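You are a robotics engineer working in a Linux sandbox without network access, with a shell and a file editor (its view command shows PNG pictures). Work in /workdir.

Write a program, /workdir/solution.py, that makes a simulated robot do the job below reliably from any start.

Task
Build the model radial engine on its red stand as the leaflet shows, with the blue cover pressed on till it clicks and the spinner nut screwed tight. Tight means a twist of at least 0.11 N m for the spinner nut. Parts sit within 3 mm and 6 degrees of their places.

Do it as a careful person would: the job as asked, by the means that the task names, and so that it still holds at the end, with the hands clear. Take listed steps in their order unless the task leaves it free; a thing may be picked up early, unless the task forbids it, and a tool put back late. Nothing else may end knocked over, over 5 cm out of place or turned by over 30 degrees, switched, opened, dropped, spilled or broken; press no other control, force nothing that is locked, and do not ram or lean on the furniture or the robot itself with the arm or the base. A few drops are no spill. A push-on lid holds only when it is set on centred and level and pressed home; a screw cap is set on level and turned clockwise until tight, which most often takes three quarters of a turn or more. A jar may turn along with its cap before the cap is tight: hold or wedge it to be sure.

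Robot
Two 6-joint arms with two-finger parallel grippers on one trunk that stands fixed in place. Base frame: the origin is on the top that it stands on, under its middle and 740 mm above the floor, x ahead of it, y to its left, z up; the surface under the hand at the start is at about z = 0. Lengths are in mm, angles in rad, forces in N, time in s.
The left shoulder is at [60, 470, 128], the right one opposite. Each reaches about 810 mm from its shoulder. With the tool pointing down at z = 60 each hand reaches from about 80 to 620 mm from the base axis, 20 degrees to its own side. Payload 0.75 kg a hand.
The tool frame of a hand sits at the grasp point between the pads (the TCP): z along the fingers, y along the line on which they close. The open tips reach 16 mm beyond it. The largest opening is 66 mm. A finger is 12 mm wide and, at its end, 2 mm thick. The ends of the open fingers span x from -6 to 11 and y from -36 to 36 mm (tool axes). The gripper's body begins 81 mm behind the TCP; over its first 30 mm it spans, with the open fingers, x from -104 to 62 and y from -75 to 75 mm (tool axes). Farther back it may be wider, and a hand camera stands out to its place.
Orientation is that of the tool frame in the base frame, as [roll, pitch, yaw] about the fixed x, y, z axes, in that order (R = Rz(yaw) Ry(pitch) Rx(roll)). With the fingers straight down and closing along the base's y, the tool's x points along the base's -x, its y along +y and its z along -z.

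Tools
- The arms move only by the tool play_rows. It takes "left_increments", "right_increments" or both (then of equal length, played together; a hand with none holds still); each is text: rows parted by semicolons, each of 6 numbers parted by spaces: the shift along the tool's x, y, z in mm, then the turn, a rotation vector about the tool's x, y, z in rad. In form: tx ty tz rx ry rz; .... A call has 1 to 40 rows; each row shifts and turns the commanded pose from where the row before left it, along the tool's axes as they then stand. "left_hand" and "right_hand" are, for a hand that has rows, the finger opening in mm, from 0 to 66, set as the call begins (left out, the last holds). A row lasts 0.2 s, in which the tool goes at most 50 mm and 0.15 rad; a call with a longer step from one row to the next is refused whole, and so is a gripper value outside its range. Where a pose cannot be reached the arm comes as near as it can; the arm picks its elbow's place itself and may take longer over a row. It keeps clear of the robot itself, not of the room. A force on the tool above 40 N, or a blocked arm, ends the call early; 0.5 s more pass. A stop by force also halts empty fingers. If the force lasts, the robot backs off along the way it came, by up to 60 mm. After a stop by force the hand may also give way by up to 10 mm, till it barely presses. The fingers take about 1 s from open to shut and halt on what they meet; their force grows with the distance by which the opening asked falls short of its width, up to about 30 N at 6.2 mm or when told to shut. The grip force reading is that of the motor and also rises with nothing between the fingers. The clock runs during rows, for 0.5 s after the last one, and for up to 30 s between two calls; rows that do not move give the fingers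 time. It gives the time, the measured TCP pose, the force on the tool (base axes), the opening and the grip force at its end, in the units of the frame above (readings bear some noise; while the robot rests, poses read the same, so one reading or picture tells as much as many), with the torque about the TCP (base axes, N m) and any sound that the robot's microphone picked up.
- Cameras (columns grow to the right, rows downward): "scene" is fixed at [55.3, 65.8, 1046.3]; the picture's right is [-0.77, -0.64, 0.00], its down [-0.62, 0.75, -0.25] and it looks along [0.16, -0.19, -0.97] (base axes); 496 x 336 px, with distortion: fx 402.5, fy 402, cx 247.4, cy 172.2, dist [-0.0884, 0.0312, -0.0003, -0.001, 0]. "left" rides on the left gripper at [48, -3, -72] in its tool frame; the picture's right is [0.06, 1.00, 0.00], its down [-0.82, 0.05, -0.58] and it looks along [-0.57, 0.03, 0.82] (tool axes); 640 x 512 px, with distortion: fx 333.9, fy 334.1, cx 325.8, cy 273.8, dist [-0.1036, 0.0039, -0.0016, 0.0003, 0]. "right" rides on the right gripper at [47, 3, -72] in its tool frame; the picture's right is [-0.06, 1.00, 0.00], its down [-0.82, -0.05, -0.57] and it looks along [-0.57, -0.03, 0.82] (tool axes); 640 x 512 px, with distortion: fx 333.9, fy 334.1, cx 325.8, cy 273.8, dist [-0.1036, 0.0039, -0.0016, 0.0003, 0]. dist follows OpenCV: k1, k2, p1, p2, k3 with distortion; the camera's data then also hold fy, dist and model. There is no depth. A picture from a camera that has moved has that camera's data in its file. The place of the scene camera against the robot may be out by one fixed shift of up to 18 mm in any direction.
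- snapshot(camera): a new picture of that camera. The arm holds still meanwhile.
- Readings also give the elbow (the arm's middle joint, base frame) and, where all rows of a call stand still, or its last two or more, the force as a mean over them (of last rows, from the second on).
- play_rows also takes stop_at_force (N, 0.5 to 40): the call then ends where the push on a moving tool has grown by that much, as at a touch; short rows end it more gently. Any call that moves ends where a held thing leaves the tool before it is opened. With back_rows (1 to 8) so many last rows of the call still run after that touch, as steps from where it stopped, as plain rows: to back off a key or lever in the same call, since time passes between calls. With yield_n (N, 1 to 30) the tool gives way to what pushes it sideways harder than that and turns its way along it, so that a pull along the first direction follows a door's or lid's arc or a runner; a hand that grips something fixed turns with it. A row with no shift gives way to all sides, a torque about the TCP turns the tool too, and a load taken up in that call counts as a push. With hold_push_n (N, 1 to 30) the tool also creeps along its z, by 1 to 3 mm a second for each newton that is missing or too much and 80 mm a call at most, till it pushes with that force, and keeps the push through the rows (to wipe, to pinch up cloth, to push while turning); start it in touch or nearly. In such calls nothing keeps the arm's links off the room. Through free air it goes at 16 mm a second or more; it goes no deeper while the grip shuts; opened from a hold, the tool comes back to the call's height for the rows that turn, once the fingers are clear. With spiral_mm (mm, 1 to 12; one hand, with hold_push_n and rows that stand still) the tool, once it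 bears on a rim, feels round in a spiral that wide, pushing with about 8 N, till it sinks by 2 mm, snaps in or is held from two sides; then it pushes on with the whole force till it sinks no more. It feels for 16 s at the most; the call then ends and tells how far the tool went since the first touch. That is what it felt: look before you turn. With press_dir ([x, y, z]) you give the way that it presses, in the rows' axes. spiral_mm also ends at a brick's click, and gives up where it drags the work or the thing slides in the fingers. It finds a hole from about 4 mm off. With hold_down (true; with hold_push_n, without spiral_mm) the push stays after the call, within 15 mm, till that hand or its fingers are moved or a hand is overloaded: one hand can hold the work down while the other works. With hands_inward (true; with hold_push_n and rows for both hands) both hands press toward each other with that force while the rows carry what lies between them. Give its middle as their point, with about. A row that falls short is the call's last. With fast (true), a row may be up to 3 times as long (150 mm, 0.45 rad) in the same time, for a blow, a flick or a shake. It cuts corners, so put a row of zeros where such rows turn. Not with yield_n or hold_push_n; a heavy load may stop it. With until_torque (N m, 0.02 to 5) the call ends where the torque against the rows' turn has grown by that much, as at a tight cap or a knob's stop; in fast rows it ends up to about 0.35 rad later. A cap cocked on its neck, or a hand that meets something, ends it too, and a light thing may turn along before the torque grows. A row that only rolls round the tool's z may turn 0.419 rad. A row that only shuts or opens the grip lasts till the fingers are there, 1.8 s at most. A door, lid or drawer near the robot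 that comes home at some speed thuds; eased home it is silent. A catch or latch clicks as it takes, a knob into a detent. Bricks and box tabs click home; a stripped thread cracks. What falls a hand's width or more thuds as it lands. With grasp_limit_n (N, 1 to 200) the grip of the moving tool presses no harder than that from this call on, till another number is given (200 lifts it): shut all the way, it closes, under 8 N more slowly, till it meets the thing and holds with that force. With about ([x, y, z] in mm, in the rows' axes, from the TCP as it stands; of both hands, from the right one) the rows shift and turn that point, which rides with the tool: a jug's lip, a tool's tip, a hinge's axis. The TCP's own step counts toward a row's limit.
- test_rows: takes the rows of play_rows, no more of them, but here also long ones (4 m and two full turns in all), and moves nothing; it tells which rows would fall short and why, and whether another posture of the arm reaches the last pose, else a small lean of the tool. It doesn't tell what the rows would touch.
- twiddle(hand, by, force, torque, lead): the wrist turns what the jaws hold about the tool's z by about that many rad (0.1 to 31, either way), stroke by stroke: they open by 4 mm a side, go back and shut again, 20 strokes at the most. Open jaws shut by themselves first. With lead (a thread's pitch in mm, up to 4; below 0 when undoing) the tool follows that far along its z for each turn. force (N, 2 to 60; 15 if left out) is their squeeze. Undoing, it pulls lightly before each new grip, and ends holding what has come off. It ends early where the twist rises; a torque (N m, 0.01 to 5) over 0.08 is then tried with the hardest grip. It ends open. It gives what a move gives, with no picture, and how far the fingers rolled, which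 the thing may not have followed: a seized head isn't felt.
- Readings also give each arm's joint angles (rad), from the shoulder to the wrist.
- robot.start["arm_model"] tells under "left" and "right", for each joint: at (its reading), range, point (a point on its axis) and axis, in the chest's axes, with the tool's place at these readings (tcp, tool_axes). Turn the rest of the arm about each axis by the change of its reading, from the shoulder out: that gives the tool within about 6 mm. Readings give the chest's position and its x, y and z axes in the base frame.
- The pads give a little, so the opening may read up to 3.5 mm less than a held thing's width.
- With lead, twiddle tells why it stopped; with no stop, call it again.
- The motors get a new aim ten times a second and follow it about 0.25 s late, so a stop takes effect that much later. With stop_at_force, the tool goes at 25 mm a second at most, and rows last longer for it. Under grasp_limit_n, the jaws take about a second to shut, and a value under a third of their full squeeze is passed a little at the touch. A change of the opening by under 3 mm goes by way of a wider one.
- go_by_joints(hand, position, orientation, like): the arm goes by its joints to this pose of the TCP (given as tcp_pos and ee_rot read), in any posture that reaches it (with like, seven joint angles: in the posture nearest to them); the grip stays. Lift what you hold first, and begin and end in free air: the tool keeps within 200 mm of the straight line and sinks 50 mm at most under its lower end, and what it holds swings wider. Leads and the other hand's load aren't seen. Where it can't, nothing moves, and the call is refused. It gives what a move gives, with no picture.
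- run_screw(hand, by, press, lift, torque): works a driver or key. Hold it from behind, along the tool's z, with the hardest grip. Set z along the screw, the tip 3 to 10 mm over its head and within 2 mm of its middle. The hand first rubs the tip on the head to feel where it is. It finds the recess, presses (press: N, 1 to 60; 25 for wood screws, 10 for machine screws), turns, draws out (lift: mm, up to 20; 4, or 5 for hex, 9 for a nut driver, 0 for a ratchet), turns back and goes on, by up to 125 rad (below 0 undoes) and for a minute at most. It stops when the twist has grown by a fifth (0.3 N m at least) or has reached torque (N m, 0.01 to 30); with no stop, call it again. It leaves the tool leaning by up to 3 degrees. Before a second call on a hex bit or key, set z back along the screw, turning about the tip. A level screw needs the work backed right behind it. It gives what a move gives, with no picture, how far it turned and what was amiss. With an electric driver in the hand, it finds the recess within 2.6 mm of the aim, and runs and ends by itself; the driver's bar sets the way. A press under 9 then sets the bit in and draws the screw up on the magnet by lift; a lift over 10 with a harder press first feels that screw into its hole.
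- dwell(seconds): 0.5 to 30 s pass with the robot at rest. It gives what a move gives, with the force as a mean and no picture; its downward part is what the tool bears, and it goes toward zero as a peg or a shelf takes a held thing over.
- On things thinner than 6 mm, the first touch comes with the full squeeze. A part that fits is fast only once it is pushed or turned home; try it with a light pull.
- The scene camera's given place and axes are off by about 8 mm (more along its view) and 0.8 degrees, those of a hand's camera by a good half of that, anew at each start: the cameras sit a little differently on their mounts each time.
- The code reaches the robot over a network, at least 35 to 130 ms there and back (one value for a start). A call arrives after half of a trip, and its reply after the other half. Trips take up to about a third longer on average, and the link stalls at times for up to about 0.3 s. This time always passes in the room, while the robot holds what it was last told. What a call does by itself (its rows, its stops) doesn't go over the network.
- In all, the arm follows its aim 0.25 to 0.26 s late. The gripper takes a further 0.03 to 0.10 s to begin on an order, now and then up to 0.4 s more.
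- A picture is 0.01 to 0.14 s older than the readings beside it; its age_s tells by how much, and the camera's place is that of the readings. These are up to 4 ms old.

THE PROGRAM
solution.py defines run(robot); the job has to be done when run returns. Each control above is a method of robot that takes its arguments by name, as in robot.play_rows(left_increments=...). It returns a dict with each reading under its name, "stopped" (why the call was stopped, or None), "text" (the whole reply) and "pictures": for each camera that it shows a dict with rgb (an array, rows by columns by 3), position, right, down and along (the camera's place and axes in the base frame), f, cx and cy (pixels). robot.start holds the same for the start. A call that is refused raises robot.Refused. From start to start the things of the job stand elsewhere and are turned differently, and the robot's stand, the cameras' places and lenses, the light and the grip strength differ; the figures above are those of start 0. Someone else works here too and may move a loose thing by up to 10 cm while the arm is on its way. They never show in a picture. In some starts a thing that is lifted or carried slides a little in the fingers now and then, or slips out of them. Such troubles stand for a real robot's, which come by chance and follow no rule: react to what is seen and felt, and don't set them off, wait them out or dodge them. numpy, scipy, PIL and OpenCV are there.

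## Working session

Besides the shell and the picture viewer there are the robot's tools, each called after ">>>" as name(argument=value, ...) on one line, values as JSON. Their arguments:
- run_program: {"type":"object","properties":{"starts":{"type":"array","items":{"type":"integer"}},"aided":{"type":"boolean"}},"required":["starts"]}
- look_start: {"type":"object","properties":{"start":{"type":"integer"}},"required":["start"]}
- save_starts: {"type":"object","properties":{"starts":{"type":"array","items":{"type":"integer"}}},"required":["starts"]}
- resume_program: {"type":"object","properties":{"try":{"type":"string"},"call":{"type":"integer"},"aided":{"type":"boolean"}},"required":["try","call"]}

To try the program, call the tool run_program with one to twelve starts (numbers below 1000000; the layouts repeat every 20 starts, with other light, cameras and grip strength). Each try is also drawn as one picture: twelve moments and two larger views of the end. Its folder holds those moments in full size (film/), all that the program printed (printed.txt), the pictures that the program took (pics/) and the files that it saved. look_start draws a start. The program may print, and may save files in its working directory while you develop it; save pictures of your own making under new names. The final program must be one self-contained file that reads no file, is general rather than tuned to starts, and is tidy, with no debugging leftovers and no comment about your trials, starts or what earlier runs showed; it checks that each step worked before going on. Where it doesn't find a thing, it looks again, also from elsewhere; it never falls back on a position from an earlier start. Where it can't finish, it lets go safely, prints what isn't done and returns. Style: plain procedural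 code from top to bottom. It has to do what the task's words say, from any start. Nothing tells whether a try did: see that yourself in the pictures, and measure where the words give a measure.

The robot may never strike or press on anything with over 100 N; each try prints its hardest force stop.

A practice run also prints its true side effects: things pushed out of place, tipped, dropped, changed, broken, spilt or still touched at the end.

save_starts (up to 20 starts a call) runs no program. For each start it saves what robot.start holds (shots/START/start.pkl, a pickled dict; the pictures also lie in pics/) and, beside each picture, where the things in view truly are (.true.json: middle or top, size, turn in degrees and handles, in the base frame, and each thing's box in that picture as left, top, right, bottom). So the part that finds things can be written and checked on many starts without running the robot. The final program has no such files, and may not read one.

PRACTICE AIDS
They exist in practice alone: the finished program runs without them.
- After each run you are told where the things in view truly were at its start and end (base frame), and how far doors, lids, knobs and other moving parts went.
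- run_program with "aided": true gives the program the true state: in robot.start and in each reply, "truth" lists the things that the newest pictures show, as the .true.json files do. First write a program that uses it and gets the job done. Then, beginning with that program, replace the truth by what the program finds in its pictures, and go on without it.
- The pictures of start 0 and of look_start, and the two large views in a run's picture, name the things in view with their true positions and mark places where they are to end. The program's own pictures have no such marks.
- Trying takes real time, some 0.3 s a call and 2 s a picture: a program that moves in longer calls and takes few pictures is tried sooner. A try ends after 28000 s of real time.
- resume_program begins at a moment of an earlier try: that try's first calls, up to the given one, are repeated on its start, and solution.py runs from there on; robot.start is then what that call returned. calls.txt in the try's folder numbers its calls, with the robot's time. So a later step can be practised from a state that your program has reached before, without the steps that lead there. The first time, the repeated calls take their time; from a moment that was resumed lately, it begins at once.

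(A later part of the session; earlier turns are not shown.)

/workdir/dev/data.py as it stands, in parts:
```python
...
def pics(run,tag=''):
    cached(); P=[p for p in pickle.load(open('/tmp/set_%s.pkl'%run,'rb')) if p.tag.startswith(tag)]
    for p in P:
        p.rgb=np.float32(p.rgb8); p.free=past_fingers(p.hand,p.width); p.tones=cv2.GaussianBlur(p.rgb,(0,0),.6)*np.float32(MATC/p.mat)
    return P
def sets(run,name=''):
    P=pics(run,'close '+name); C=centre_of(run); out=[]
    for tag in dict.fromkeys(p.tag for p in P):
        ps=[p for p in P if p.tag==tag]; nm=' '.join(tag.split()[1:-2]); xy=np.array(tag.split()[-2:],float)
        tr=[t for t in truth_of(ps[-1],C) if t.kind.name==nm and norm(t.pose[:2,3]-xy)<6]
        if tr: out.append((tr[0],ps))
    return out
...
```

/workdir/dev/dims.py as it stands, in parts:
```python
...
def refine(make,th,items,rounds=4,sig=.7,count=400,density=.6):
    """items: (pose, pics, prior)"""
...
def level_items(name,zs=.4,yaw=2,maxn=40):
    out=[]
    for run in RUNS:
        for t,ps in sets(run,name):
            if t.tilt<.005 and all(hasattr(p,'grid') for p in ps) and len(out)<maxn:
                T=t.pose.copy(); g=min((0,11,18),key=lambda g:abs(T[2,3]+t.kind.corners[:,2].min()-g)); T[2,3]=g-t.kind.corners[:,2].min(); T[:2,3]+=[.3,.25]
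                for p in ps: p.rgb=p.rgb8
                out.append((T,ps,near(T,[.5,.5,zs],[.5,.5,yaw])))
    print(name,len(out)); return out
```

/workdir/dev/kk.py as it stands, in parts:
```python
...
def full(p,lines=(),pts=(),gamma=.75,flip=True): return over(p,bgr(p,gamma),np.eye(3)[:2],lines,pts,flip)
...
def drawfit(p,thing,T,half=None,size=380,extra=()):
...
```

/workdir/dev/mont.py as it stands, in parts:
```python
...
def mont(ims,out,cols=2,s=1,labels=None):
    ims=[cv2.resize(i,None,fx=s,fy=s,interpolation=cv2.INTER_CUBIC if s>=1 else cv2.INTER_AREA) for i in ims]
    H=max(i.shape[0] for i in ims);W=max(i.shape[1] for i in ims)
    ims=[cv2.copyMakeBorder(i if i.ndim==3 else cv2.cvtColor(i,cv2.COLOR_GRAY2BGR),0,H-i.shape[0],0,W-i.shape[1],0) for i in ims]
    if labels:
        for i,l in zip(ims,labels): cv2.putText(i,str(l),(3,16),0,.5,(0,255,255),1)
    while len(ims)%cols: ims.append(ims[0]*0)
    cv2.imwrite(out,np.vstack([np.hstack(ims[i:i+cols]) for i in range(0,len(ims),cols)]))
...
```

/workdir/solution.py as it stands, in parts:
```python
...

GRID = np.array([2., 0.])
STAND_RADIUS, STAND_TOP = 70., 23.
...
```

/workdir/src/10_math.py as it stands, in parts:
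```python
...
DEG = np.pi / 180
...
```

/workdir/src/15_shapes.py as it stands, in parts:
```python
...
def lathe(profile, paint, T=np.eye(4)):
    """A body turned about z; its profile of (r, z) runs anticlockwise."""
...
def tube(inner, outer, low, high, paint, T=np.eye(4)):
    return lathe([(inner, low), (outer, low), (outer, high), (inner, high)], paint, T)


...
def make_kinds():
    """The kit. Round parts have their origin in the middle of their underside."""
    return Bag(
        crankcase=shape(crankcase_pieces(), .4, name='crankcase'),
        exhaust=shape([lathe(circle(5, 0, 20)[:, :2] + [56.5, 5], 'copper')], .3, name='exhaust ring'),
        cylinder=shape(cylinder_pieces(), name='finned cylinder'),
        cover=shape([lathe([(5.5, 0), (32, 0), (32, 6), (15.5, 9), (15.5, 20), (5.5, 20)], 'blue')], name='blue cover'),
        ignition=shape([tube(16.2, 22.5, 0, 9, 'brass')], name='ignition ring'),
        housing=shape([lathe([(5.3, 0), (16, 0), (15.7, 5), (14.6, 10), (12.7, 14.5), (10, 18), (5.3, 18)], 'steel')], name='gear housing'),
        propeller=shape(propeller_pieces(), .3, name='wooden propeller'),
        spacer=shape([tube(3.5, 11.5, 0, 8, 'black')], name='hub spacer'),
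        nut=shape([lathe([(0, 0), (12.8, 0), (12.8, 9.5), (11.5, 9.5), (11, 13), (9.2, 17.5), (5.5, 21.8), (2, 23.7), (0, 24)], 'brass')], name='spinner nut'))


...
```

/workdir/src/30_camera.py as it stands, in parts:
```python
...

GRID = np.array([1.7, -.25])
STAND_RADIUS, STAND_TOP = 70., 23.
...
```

View /workdir/v/a.png

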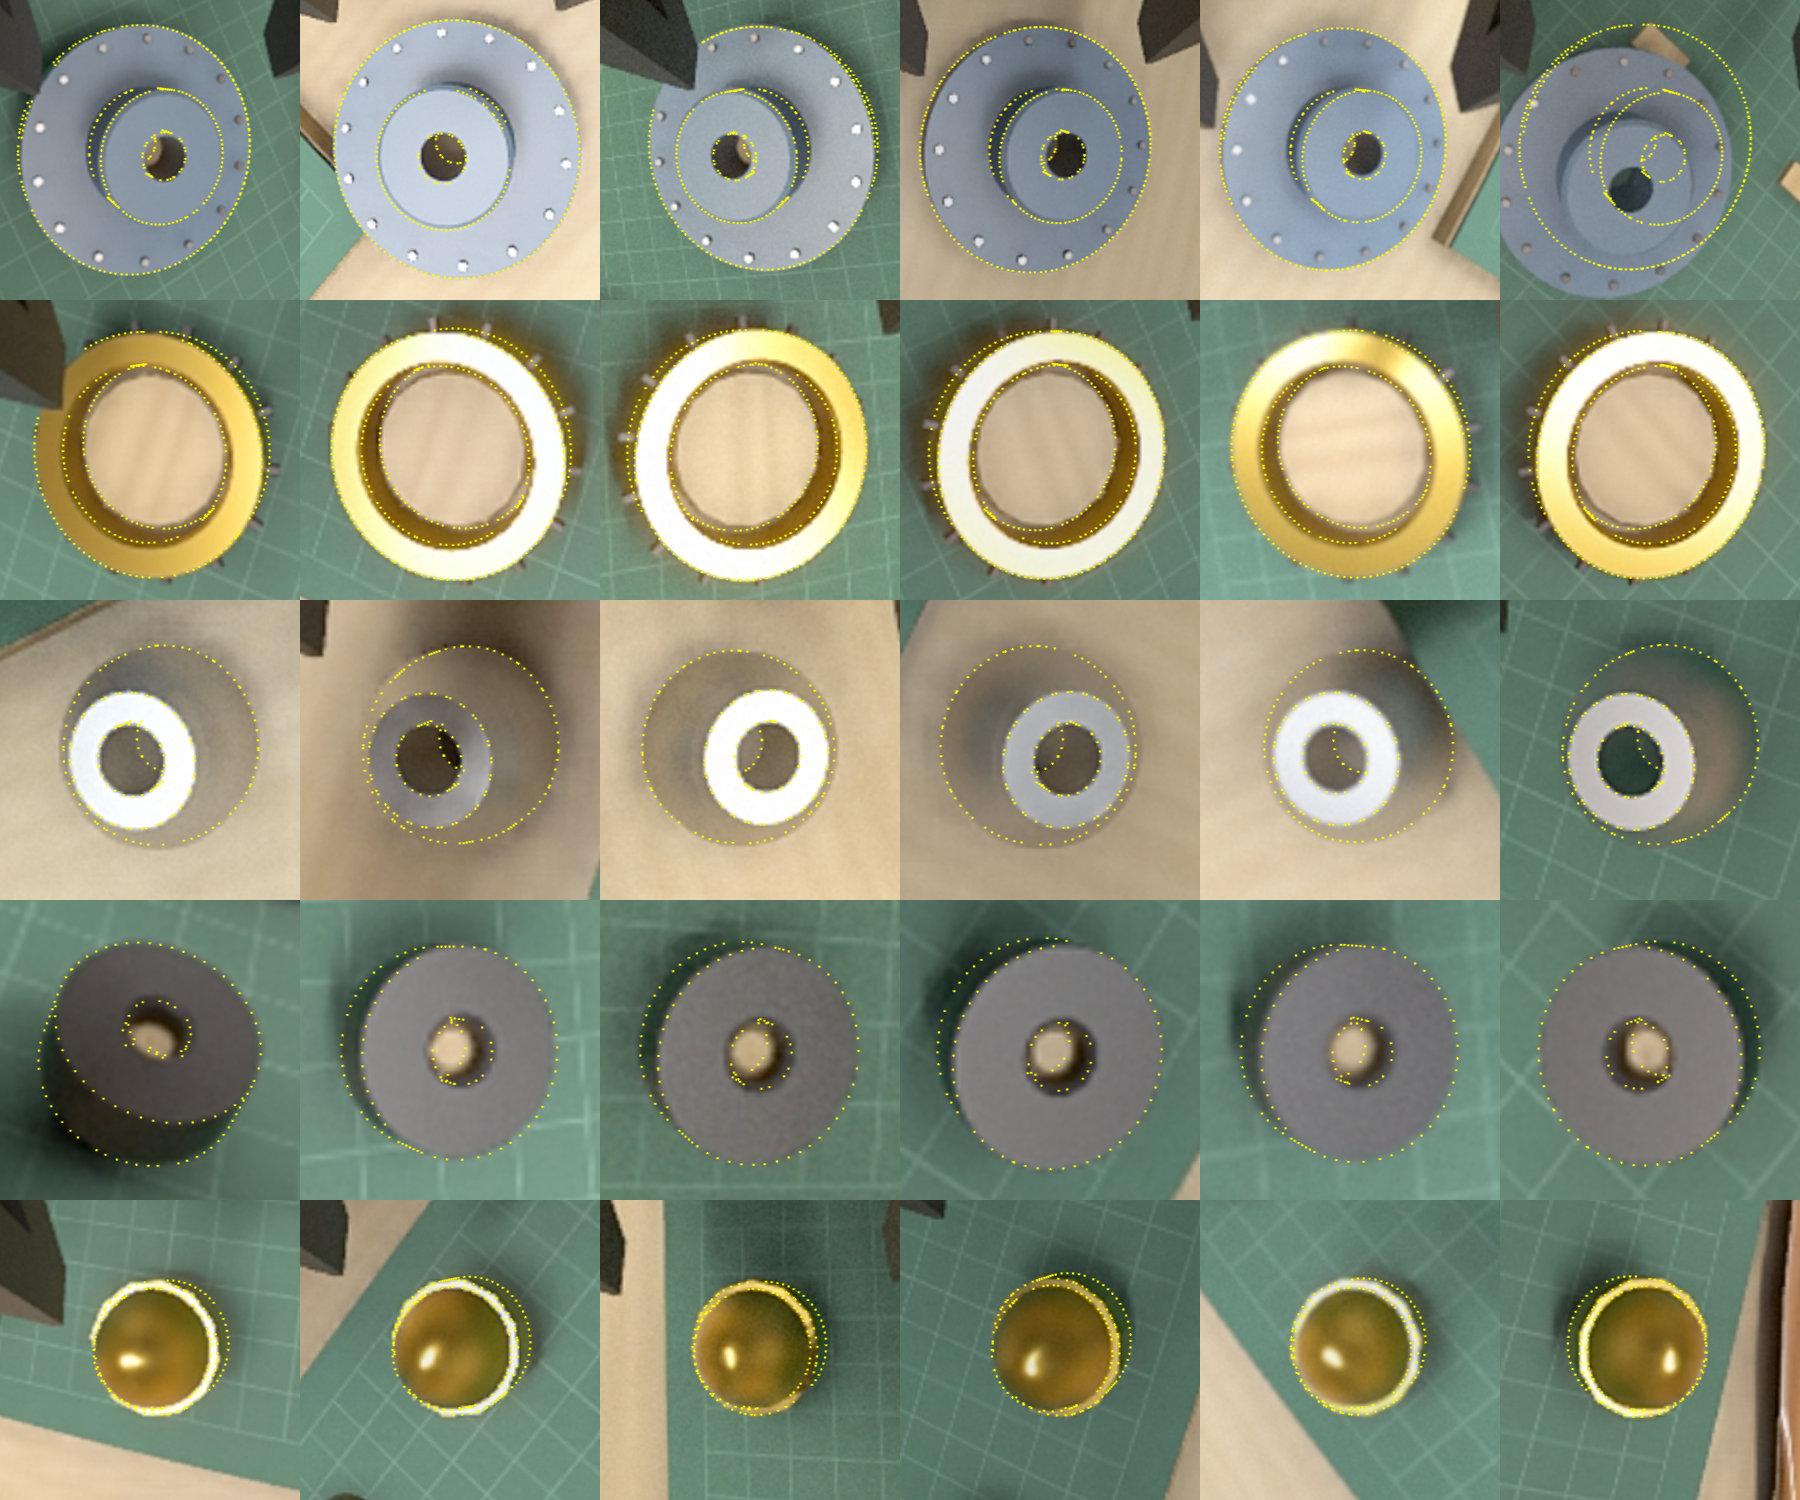

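```bash
cd /workdir; cat > /tmp/g.py <<'E'
from dims import *
refine(lambda p:[lathe([(p.h,0),(p.R,0),(p.R,p.z1),(p.b,p.z2),(p.b,p.z3-1),(p.b-1,p.z3),(p.h,p.z3)],'blue')],dict(h=5.5,R=32,z1=6,b=15.5,z2=9,z3=20),level_items('blue cover'))
refine(lambda p:[tube(p.h,p.R,0,p.z,'b')],dict(h=16.2,R=22.5,z=9),level_items('ignition ring'))
refine(lambda p:[lathe([(p.h,0),(p.R,0),(p.R-.3,5),(p.R-1.4,10),(12.7,14.5),(p.r,p.z),(p.h,p.z)],'s')],dict(h=5.3,R=16,r=10,z=18),level_items('gear housing'))
refine(lambda p:[tube(p.h,p.R,0,p.z,'b')],dict(h=3.8,R=11.5,z=8),level_items('hub spacer'))
refine(lambda p:[lathe([(0,0),(p.R,0),(p.R,p.z),(p.r,p.z),(p.r-.5,13),(p.r2,17.5),(5.5,21.8),(2,23.7),(0,24)],'b')],dict(R=12.8,z=9.5,r=11.5,r2=9.2),level_items('spinner nut'))
for run in RUNS:
    for t,ps in sets(run,'blue cover'): print(run,t.centre,round(t.tilt/DEG),round(t.yaw/DEG))
E
./py /tmp/g.py
```

```text
blue cover 8
match 0.544 mean [-0.34 -0.33  0.25 -0.12 -0.17 -0.07] sd [0.2  0.18 0.24 0.86 0.94 0.28]
match 0.628 mean [-0.31 -0.32  0.4  -0.05 -0.02  0.03] sd [0.2  0.11 0.2  0.07 0.16 0.26]
h=5.25(0.04), R=31.90(0.03), z1=6.52(0.14), b=15.86(0.02), z2=6.32(0.23), z3=19.13(0.13)
ignition ring 11
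match 0.472 mean [-0.21 -0.43  0.04 -0.11  0.25 -0.33] sd [0.11 0.08 0.16 0.22 0.34 0.36]
match 0.646 mean [-0.24 -0.5  -0.73  0.11 -0.03 -0.15] sd [0.18 0.16 0.27 0.12 0.21 0.15]
h=16.93(0.02), R=22.37(0.03), z=10.16(0.10)
gear housing 10
match 0.582 mean [-0.46 -0.27  0.64  0.11 -0.13 -0.02] sd [0.15 0.24 0.25 0.21 0.12 0.1 ]
match 0.671 mean [-0.58 -0.45  0.54 -0.18 -0.02 -0.19] sd [0.33 0.55 0.26 0.41 0.24 0.2 ]
h=5.19(0.03), R=16.48(0.03), r=10.15(0.03), z=17.32(0.12)
hub spacer 11
match 0.627 mean [-0.49 -0.31 -0.27  0.02  0.   -0.01] sd [0.08 0.09 0.16 0.08 0.08 0.15]
match 0.636 mean [-0.46 -0.3  -0.14 -0.05 -0.05  0.02] sd [0.08 0.04 0.19 0.11 0.11 0.14]
h=3.88(0.04), R=11.38(0.03), z=8.01(0.10)
spinner nut 11
match 0.649 mean [-0.49 -0.34  0.22 -0.02  0.01  0.13] sd [0.09 0.11 0.24 0.25 0.18 0.24]
match 0.680 mean [-0.43 -0.33  0.17  0.02  0.19  0.16] sd [0.04 0.06 0.12 0.27 0.22 0.23]
R=12.84(0.03), z=10.04(0.13), r=11.33(0.03), r2=9.12(0.08)
010_start20 [ -80. -136.   28.] 0 -90
010_start23 [ -80. -136.   28.] 0 -90
011_start21 [ -80. -136.   28.] 0 -90
011_start22 [-181. -310.   16.] 10 -96
011_start24 [ -80. -136.   28.] 0 -90
011_start29 [-231. -218.   10.] 0 -167
011_start32 [-219. -273.   10.] 0 -69
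011_start33 [ -2. 146.  23.] 3 -76
011_start35 [ -80. -136.   28.] 0 -90
011_start36 [ -80. -136.   28.] 0 -90
011_start38 [-163. -274.   23.] 12 -52
```

```bash
cd /workdir; python3 - <<'E'
s=open('src/15_shapes.py').read()
s=s.replace("[(5.5, 0), (32, 0), (32, 6), (15.5, 9), (15.5, 20), (5.5, 20)]","[(5.3, 0), (31.9, 0), (31.9, 6.8), (15.9, 7), (15.9, 18.6), (14.9, 19.6), (5.3, 19.6)]")
s=s.replace("tube(16.2, 22.5, 0, 9, 'brass')","tube(16.9, 22.4, 0, 9.5, 'brass')")
s=s.replace("[(5.3, 0), (16, 0), (15.7, 5), (14.6, 10), (12.7, 14.5), (10, 18), (5.3, 18)]","[(5.2, 0), (16.4, 0), (16.1, 5), (15, 10), (12.8, 14.5), (10.1, 18), (5.2, 18)]")
s=s.replace("tube(3.5, 11.5, 0, 8, 'black')","tube(3.9, 11.4, 0, 8, 'black')")
s=s.replace("(12.8, 9.5), (11.5, 9.5), (11, 13)","(12.8, 10.2), (11.3, 10.2), (10.8, 13)")
open('src/15_shapes.py','w').write(s)
s=open('src/30_camera.py').read()
s=s.replace("GRID = np.array([1.7, -.25])","GRID = np.array([2., 0.])")
open('src/30_camera.py','w').write(s)
s=open('dev/dims.py').read()
s=s.replace("; T[:2,3]+=[.3,.25]","")
open('dev/dims.py','w').write(s)
E
cat > /tmp/g.py <<'E'
from data import *
P=pics('011_start38','survey')
print(len(P))
mont([full(p) for p in P[:12]],'/workdir/v/a.png',4,.75)
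for t,ps in sets('011_start33','blue cover'):
    for p in ps: print(p.call,[ (t['centre'],t['tilt']) for t in p.truth if t['name']=='blue cover'],p.grid.share)
E
./py /tmp/g.py
```

```text
14
48 [([371.0, 96.0, 23.0], 3)] 0.9844760672703752
50 [([371.0, 96.0, 23.0], 3)] 0.8956244302643573
```

View /workdir/v/a.png

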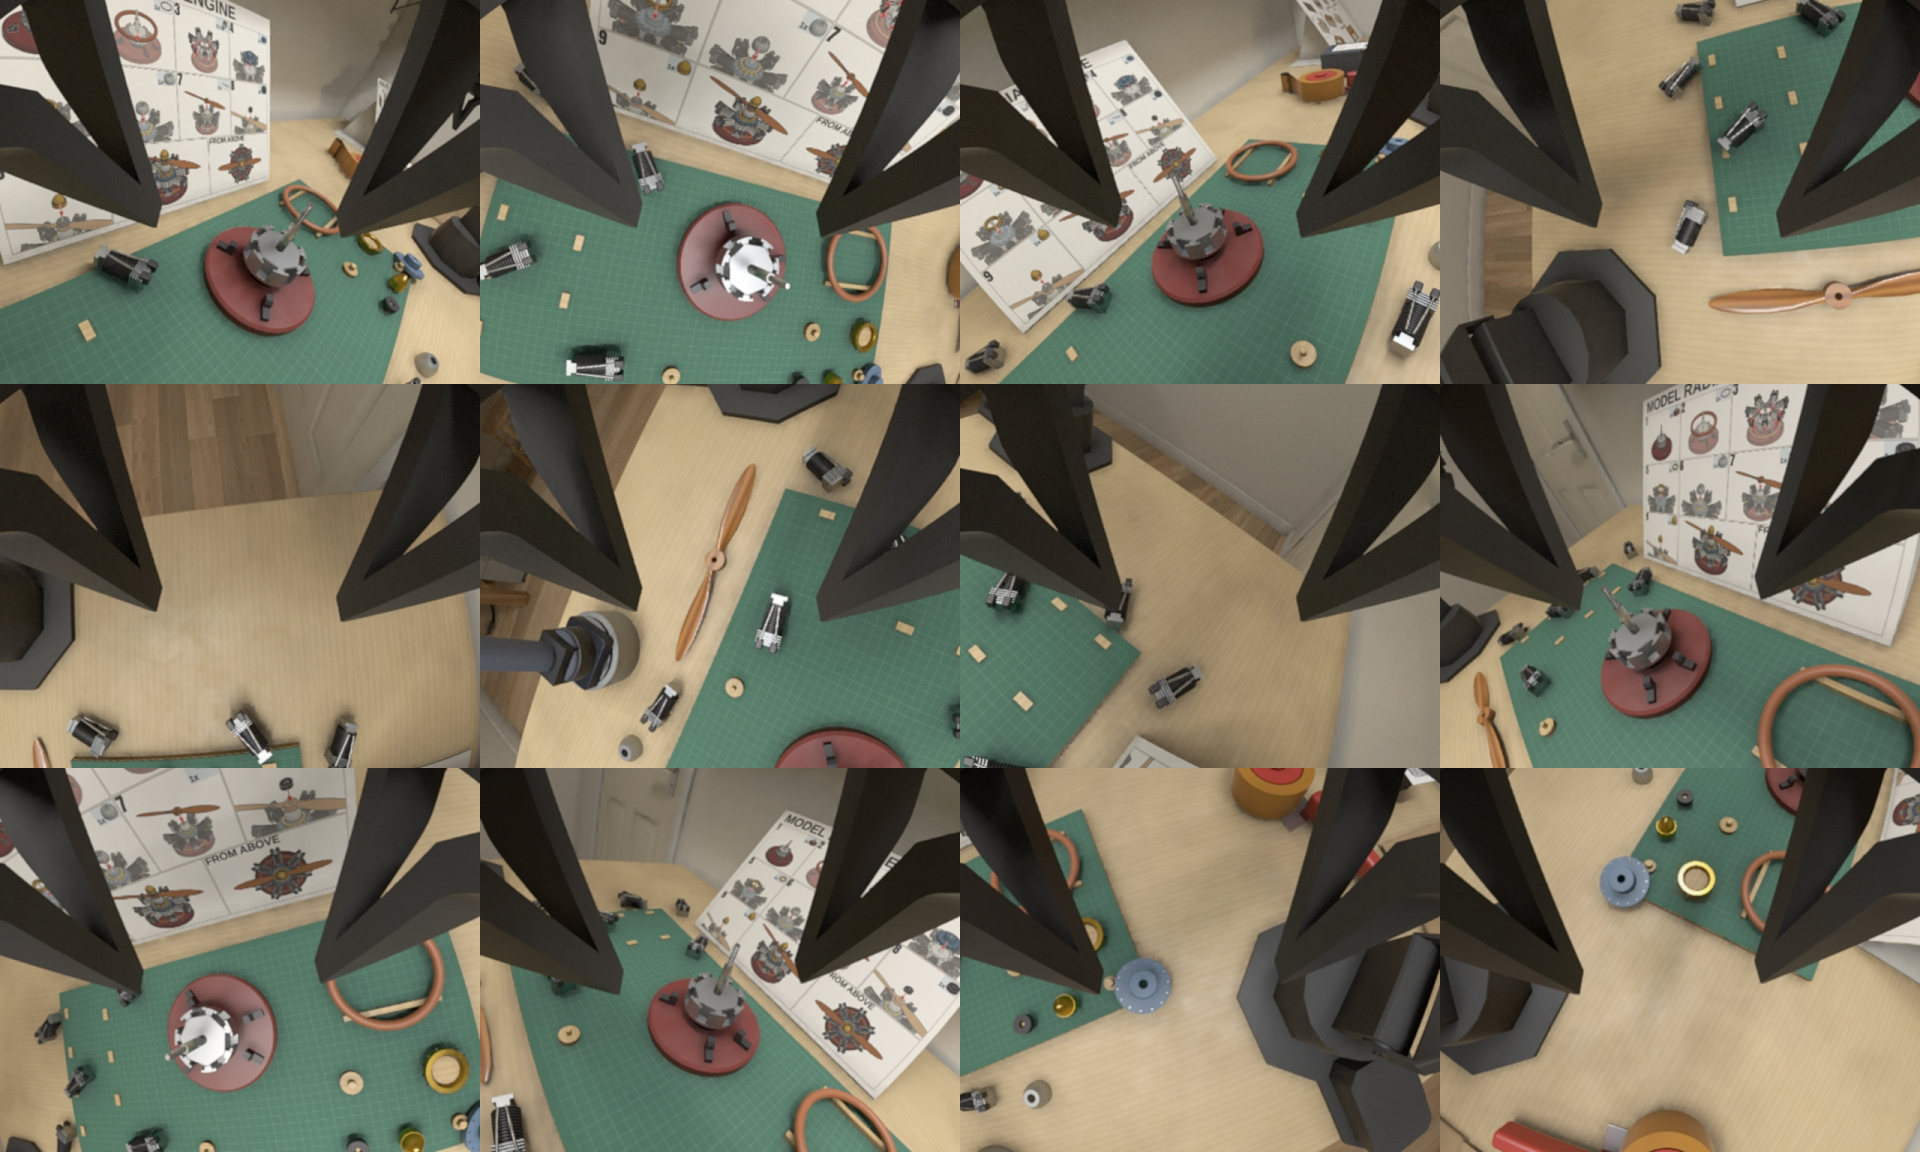

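```bash
cd /workdir; grep -v grid runs/011_start33/dbg.txt | head -30 | cut -c1-190; cat > /tmp/g.py <<'E'
from data import *
ims=[]
for t,ps in sets('011_start33')[:7]:
    for p in ps: ims.append(drawfit(p,Bag(kind=t.kind,held=False),t.pose,size=250))
    print(t.kind.name,t.centre,ps[0].arm)
mont(ims,'/workdir/v/a.png',7,1)
E
./py /tmp/g.py; grep -n -i 'crankcase\|cover' runs/011_start33/printed.txt | head
```

```text
[4    8] stand [ 20. -40.   0.] 0.59 0.26
[4    8] left share 0.97 misfit 0.0 0.0 zero [ 1.42  0.42  0.38 -0.33 -0.33 -2.4 ] stand [370.81 -41.44   0.01] mount [0.42 0.42 1.67]
[6   11] stand [0. 0. 0.] 0.61 0.18
[6   11] left share 0.97 misfit 0.2 0.2 zero [-0.18  0.36 -0.51  0.4   0.03 -4.44] stand [370.   -45.65   0.06] mount [-0.27  7.33  4.51]
[8   15] stand [  0. -10.   0.] 0.84 0.25
[8   15] left share 0.99 misfit 0.4 0.4 zero [-0.1   0.1  -0.33  0.2   0.01 -4.29] stand [373.34 -49.55   0.1 ] mount [-5.66  6.9   7.1 ]
[10   19] left share 0.98 misfit 2.5 1.4 zero [ 0.09  0.06 -0.12  0.07 -0.1  -4.08] stand [373.17 -45.83   0.37] mount [-3.89  8.47  5.46]
[12   23] left share 0.98 misfit 2.2 1.8 zero [ 0.21  0.32 -0.44  0.08 -0.13 -3.96] stand [374.68 -45.31   0.34] mount [-2.93  9.25  5.39]
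[14   26] left share 0.99 misfit 0.8 1.6 zero [ 0.1   0.32 -0.44  0.14 -0.1  -4.08] stand [373.76 -45.18   0.45] mount [-2.52  9.27  4.99]
[18   41] left share 0.93 misfit 1.6 1.7 zero [ 0.19  0.05 -0.19  0.13 -0.11 -4.01] stand [373.42 -43.88   0.7 ] mount [-2.58  9.18  5.7 ]
[18   41] left pictures 8
[20   44] left share 0.98 misfit 1.1 1.6 zero [ 0.18  0.01 -0.2   0.14 -0.1  -4.02] stand [373.36 -43.77   0.87] mount [-2.61  9.43  5.94]
[24   51] left share 0.9 misfit 2.7 1.8 zero [ 0.11  0.06 -0.39  0.17  0.01 -4.08] stand [373.76 -44.27   0.7 ] mount [-2.81  9.52  6.87]
[26   54] left share 0.9 misfit 0.9 1.7 zero [ 0.14  0.05 -0.41  0.16  0.04 -4.05] stand [373.82 -44.14   0.76] mount [-2.73  9.46  7.12]
[28   57] left share 0.88 misfit 2.4 1.8 zero [ 0.17  0.08 -0.48  0.16  0.04 -4.02] stand [374.46 -44.01   0.58] mount [-3.12  9.38  7.35]
[30   59] left share 0.9 misfit 0.9 1.7 zero [ 0.18  0.15 -0.55  0.16  0.04 -4.01] stand [374.86 -44.14   0.61] mount [-3.35  9.19  7.18]
[32   62] left share 0.98 misfit 2.2 1.9 zero [ 0.21  0.11 -0.42  0.16  0.02 -3.99] stand [374.89 -42.46   0.76] mount [-4.26  8.77  6.49]
[34   65] left share 0.71 misfit 0.9 1.8 zero [ 0.16  0.13 -0.47  0.17  0.05 -4.03] stand [374.68 -42.71   0.76] mount [-4.19  8.78  6.6 ]
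[36   68] left share 0.81 misfit 1.2 1.8 zero [ 0.16  0.13 -0.47  0.17  0.07 -4.03] stand [374.74 -42.58   0.56] mount [-4.38  8.66  6.75]
[38   71] left share 0.81 misfit 1.5 1.8 zero [ 0.17  0.18 -0.53  0.17  0.09 -4.02] stand [375.03 -42.24   0.57] mount [-4.77  8.23  6.66]
[40   74] left share 0.97 misfit 2.0 1.8 zero [ 0.07  0.15 -0.46  0.18  0.09 -4.12] stand [374.39 -41.78   0.4 ] mount [-5.15  8.15  6.73]
[42   76] left share 0.88 misfit 1.4 1.8 zero [ 0.04  0.16 -0.42  0.18  0.1  -4.15] stand [374.07 -41.45   0.43] mount [-5.33  8.12  6.61]
[44   80] left share 0.99 misfit 0.4 1.8 zero [ 0.04  0.16 -0.42  0.18  0.1  -4.15] stand [374.08 -41.44   0.45] mount [-5.33  8.12  6.63]
[46   82] left share 0.89 misfit 1.5 1.7 zero [ 0.02  0.19 -0.45  0.18  0.1  -4.17] stand [374.09 -41.46   0.31] mount [-5.48  8.01  6.79]
[48   86] left share 0.98 misfit 0.7 1.7 zero [ 0.01  0.2  -0.47  0.19  0.11 -4.17] stand [374.09 -41.45   0.29] mount [-5.46  7.95  6.85]
[50   87] left share 0.9 misfit 0.8 1.6 zero [ 0.01  0.21 -0.49  0.18  0.12 -4.18] stand [374.08 -41.48   0.27] mount [-5.47  7.89  6.91]
[52   96] left share 0.95 misfit 2.6 1.7 zero [-0.01  0.2  -0.49  0.19  0.11 -4.2 ] stand [374.03 -41.23   0.11] mount [-5.64  7.65  7.15]
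[54  102] left share 0.97 misfit 1.3 1.6 zero [-0.03  0.19 -0.46  0.19  0.1  -4.21] stand [373.85 -41.12  -0.02] mount [-5.72  7.69  7.29]
[56  111] left share 0.96 misfit 1.1 1.6 zero [-0.04  0.2  -0.46  0.18  0.1  -4.22] stand [373.87 -41.06  -0.1 ] mount [-5.73  7.59  7.38]
[67  124] stand [ 30. -50.   0.] 0.63 0.19
finned cylinder [-47. 216.  25.] left
finned cylinder [-216.  101.   14.] left
finned cylinder [-204.  176.   14.] left
finned cylinder [-14. 328.  14.] left
finned cylinder [-136.  295.   20.] left
finned cylinder [113. 300.  14.] left
finned cylinder [-133.  101.   25.] left
```

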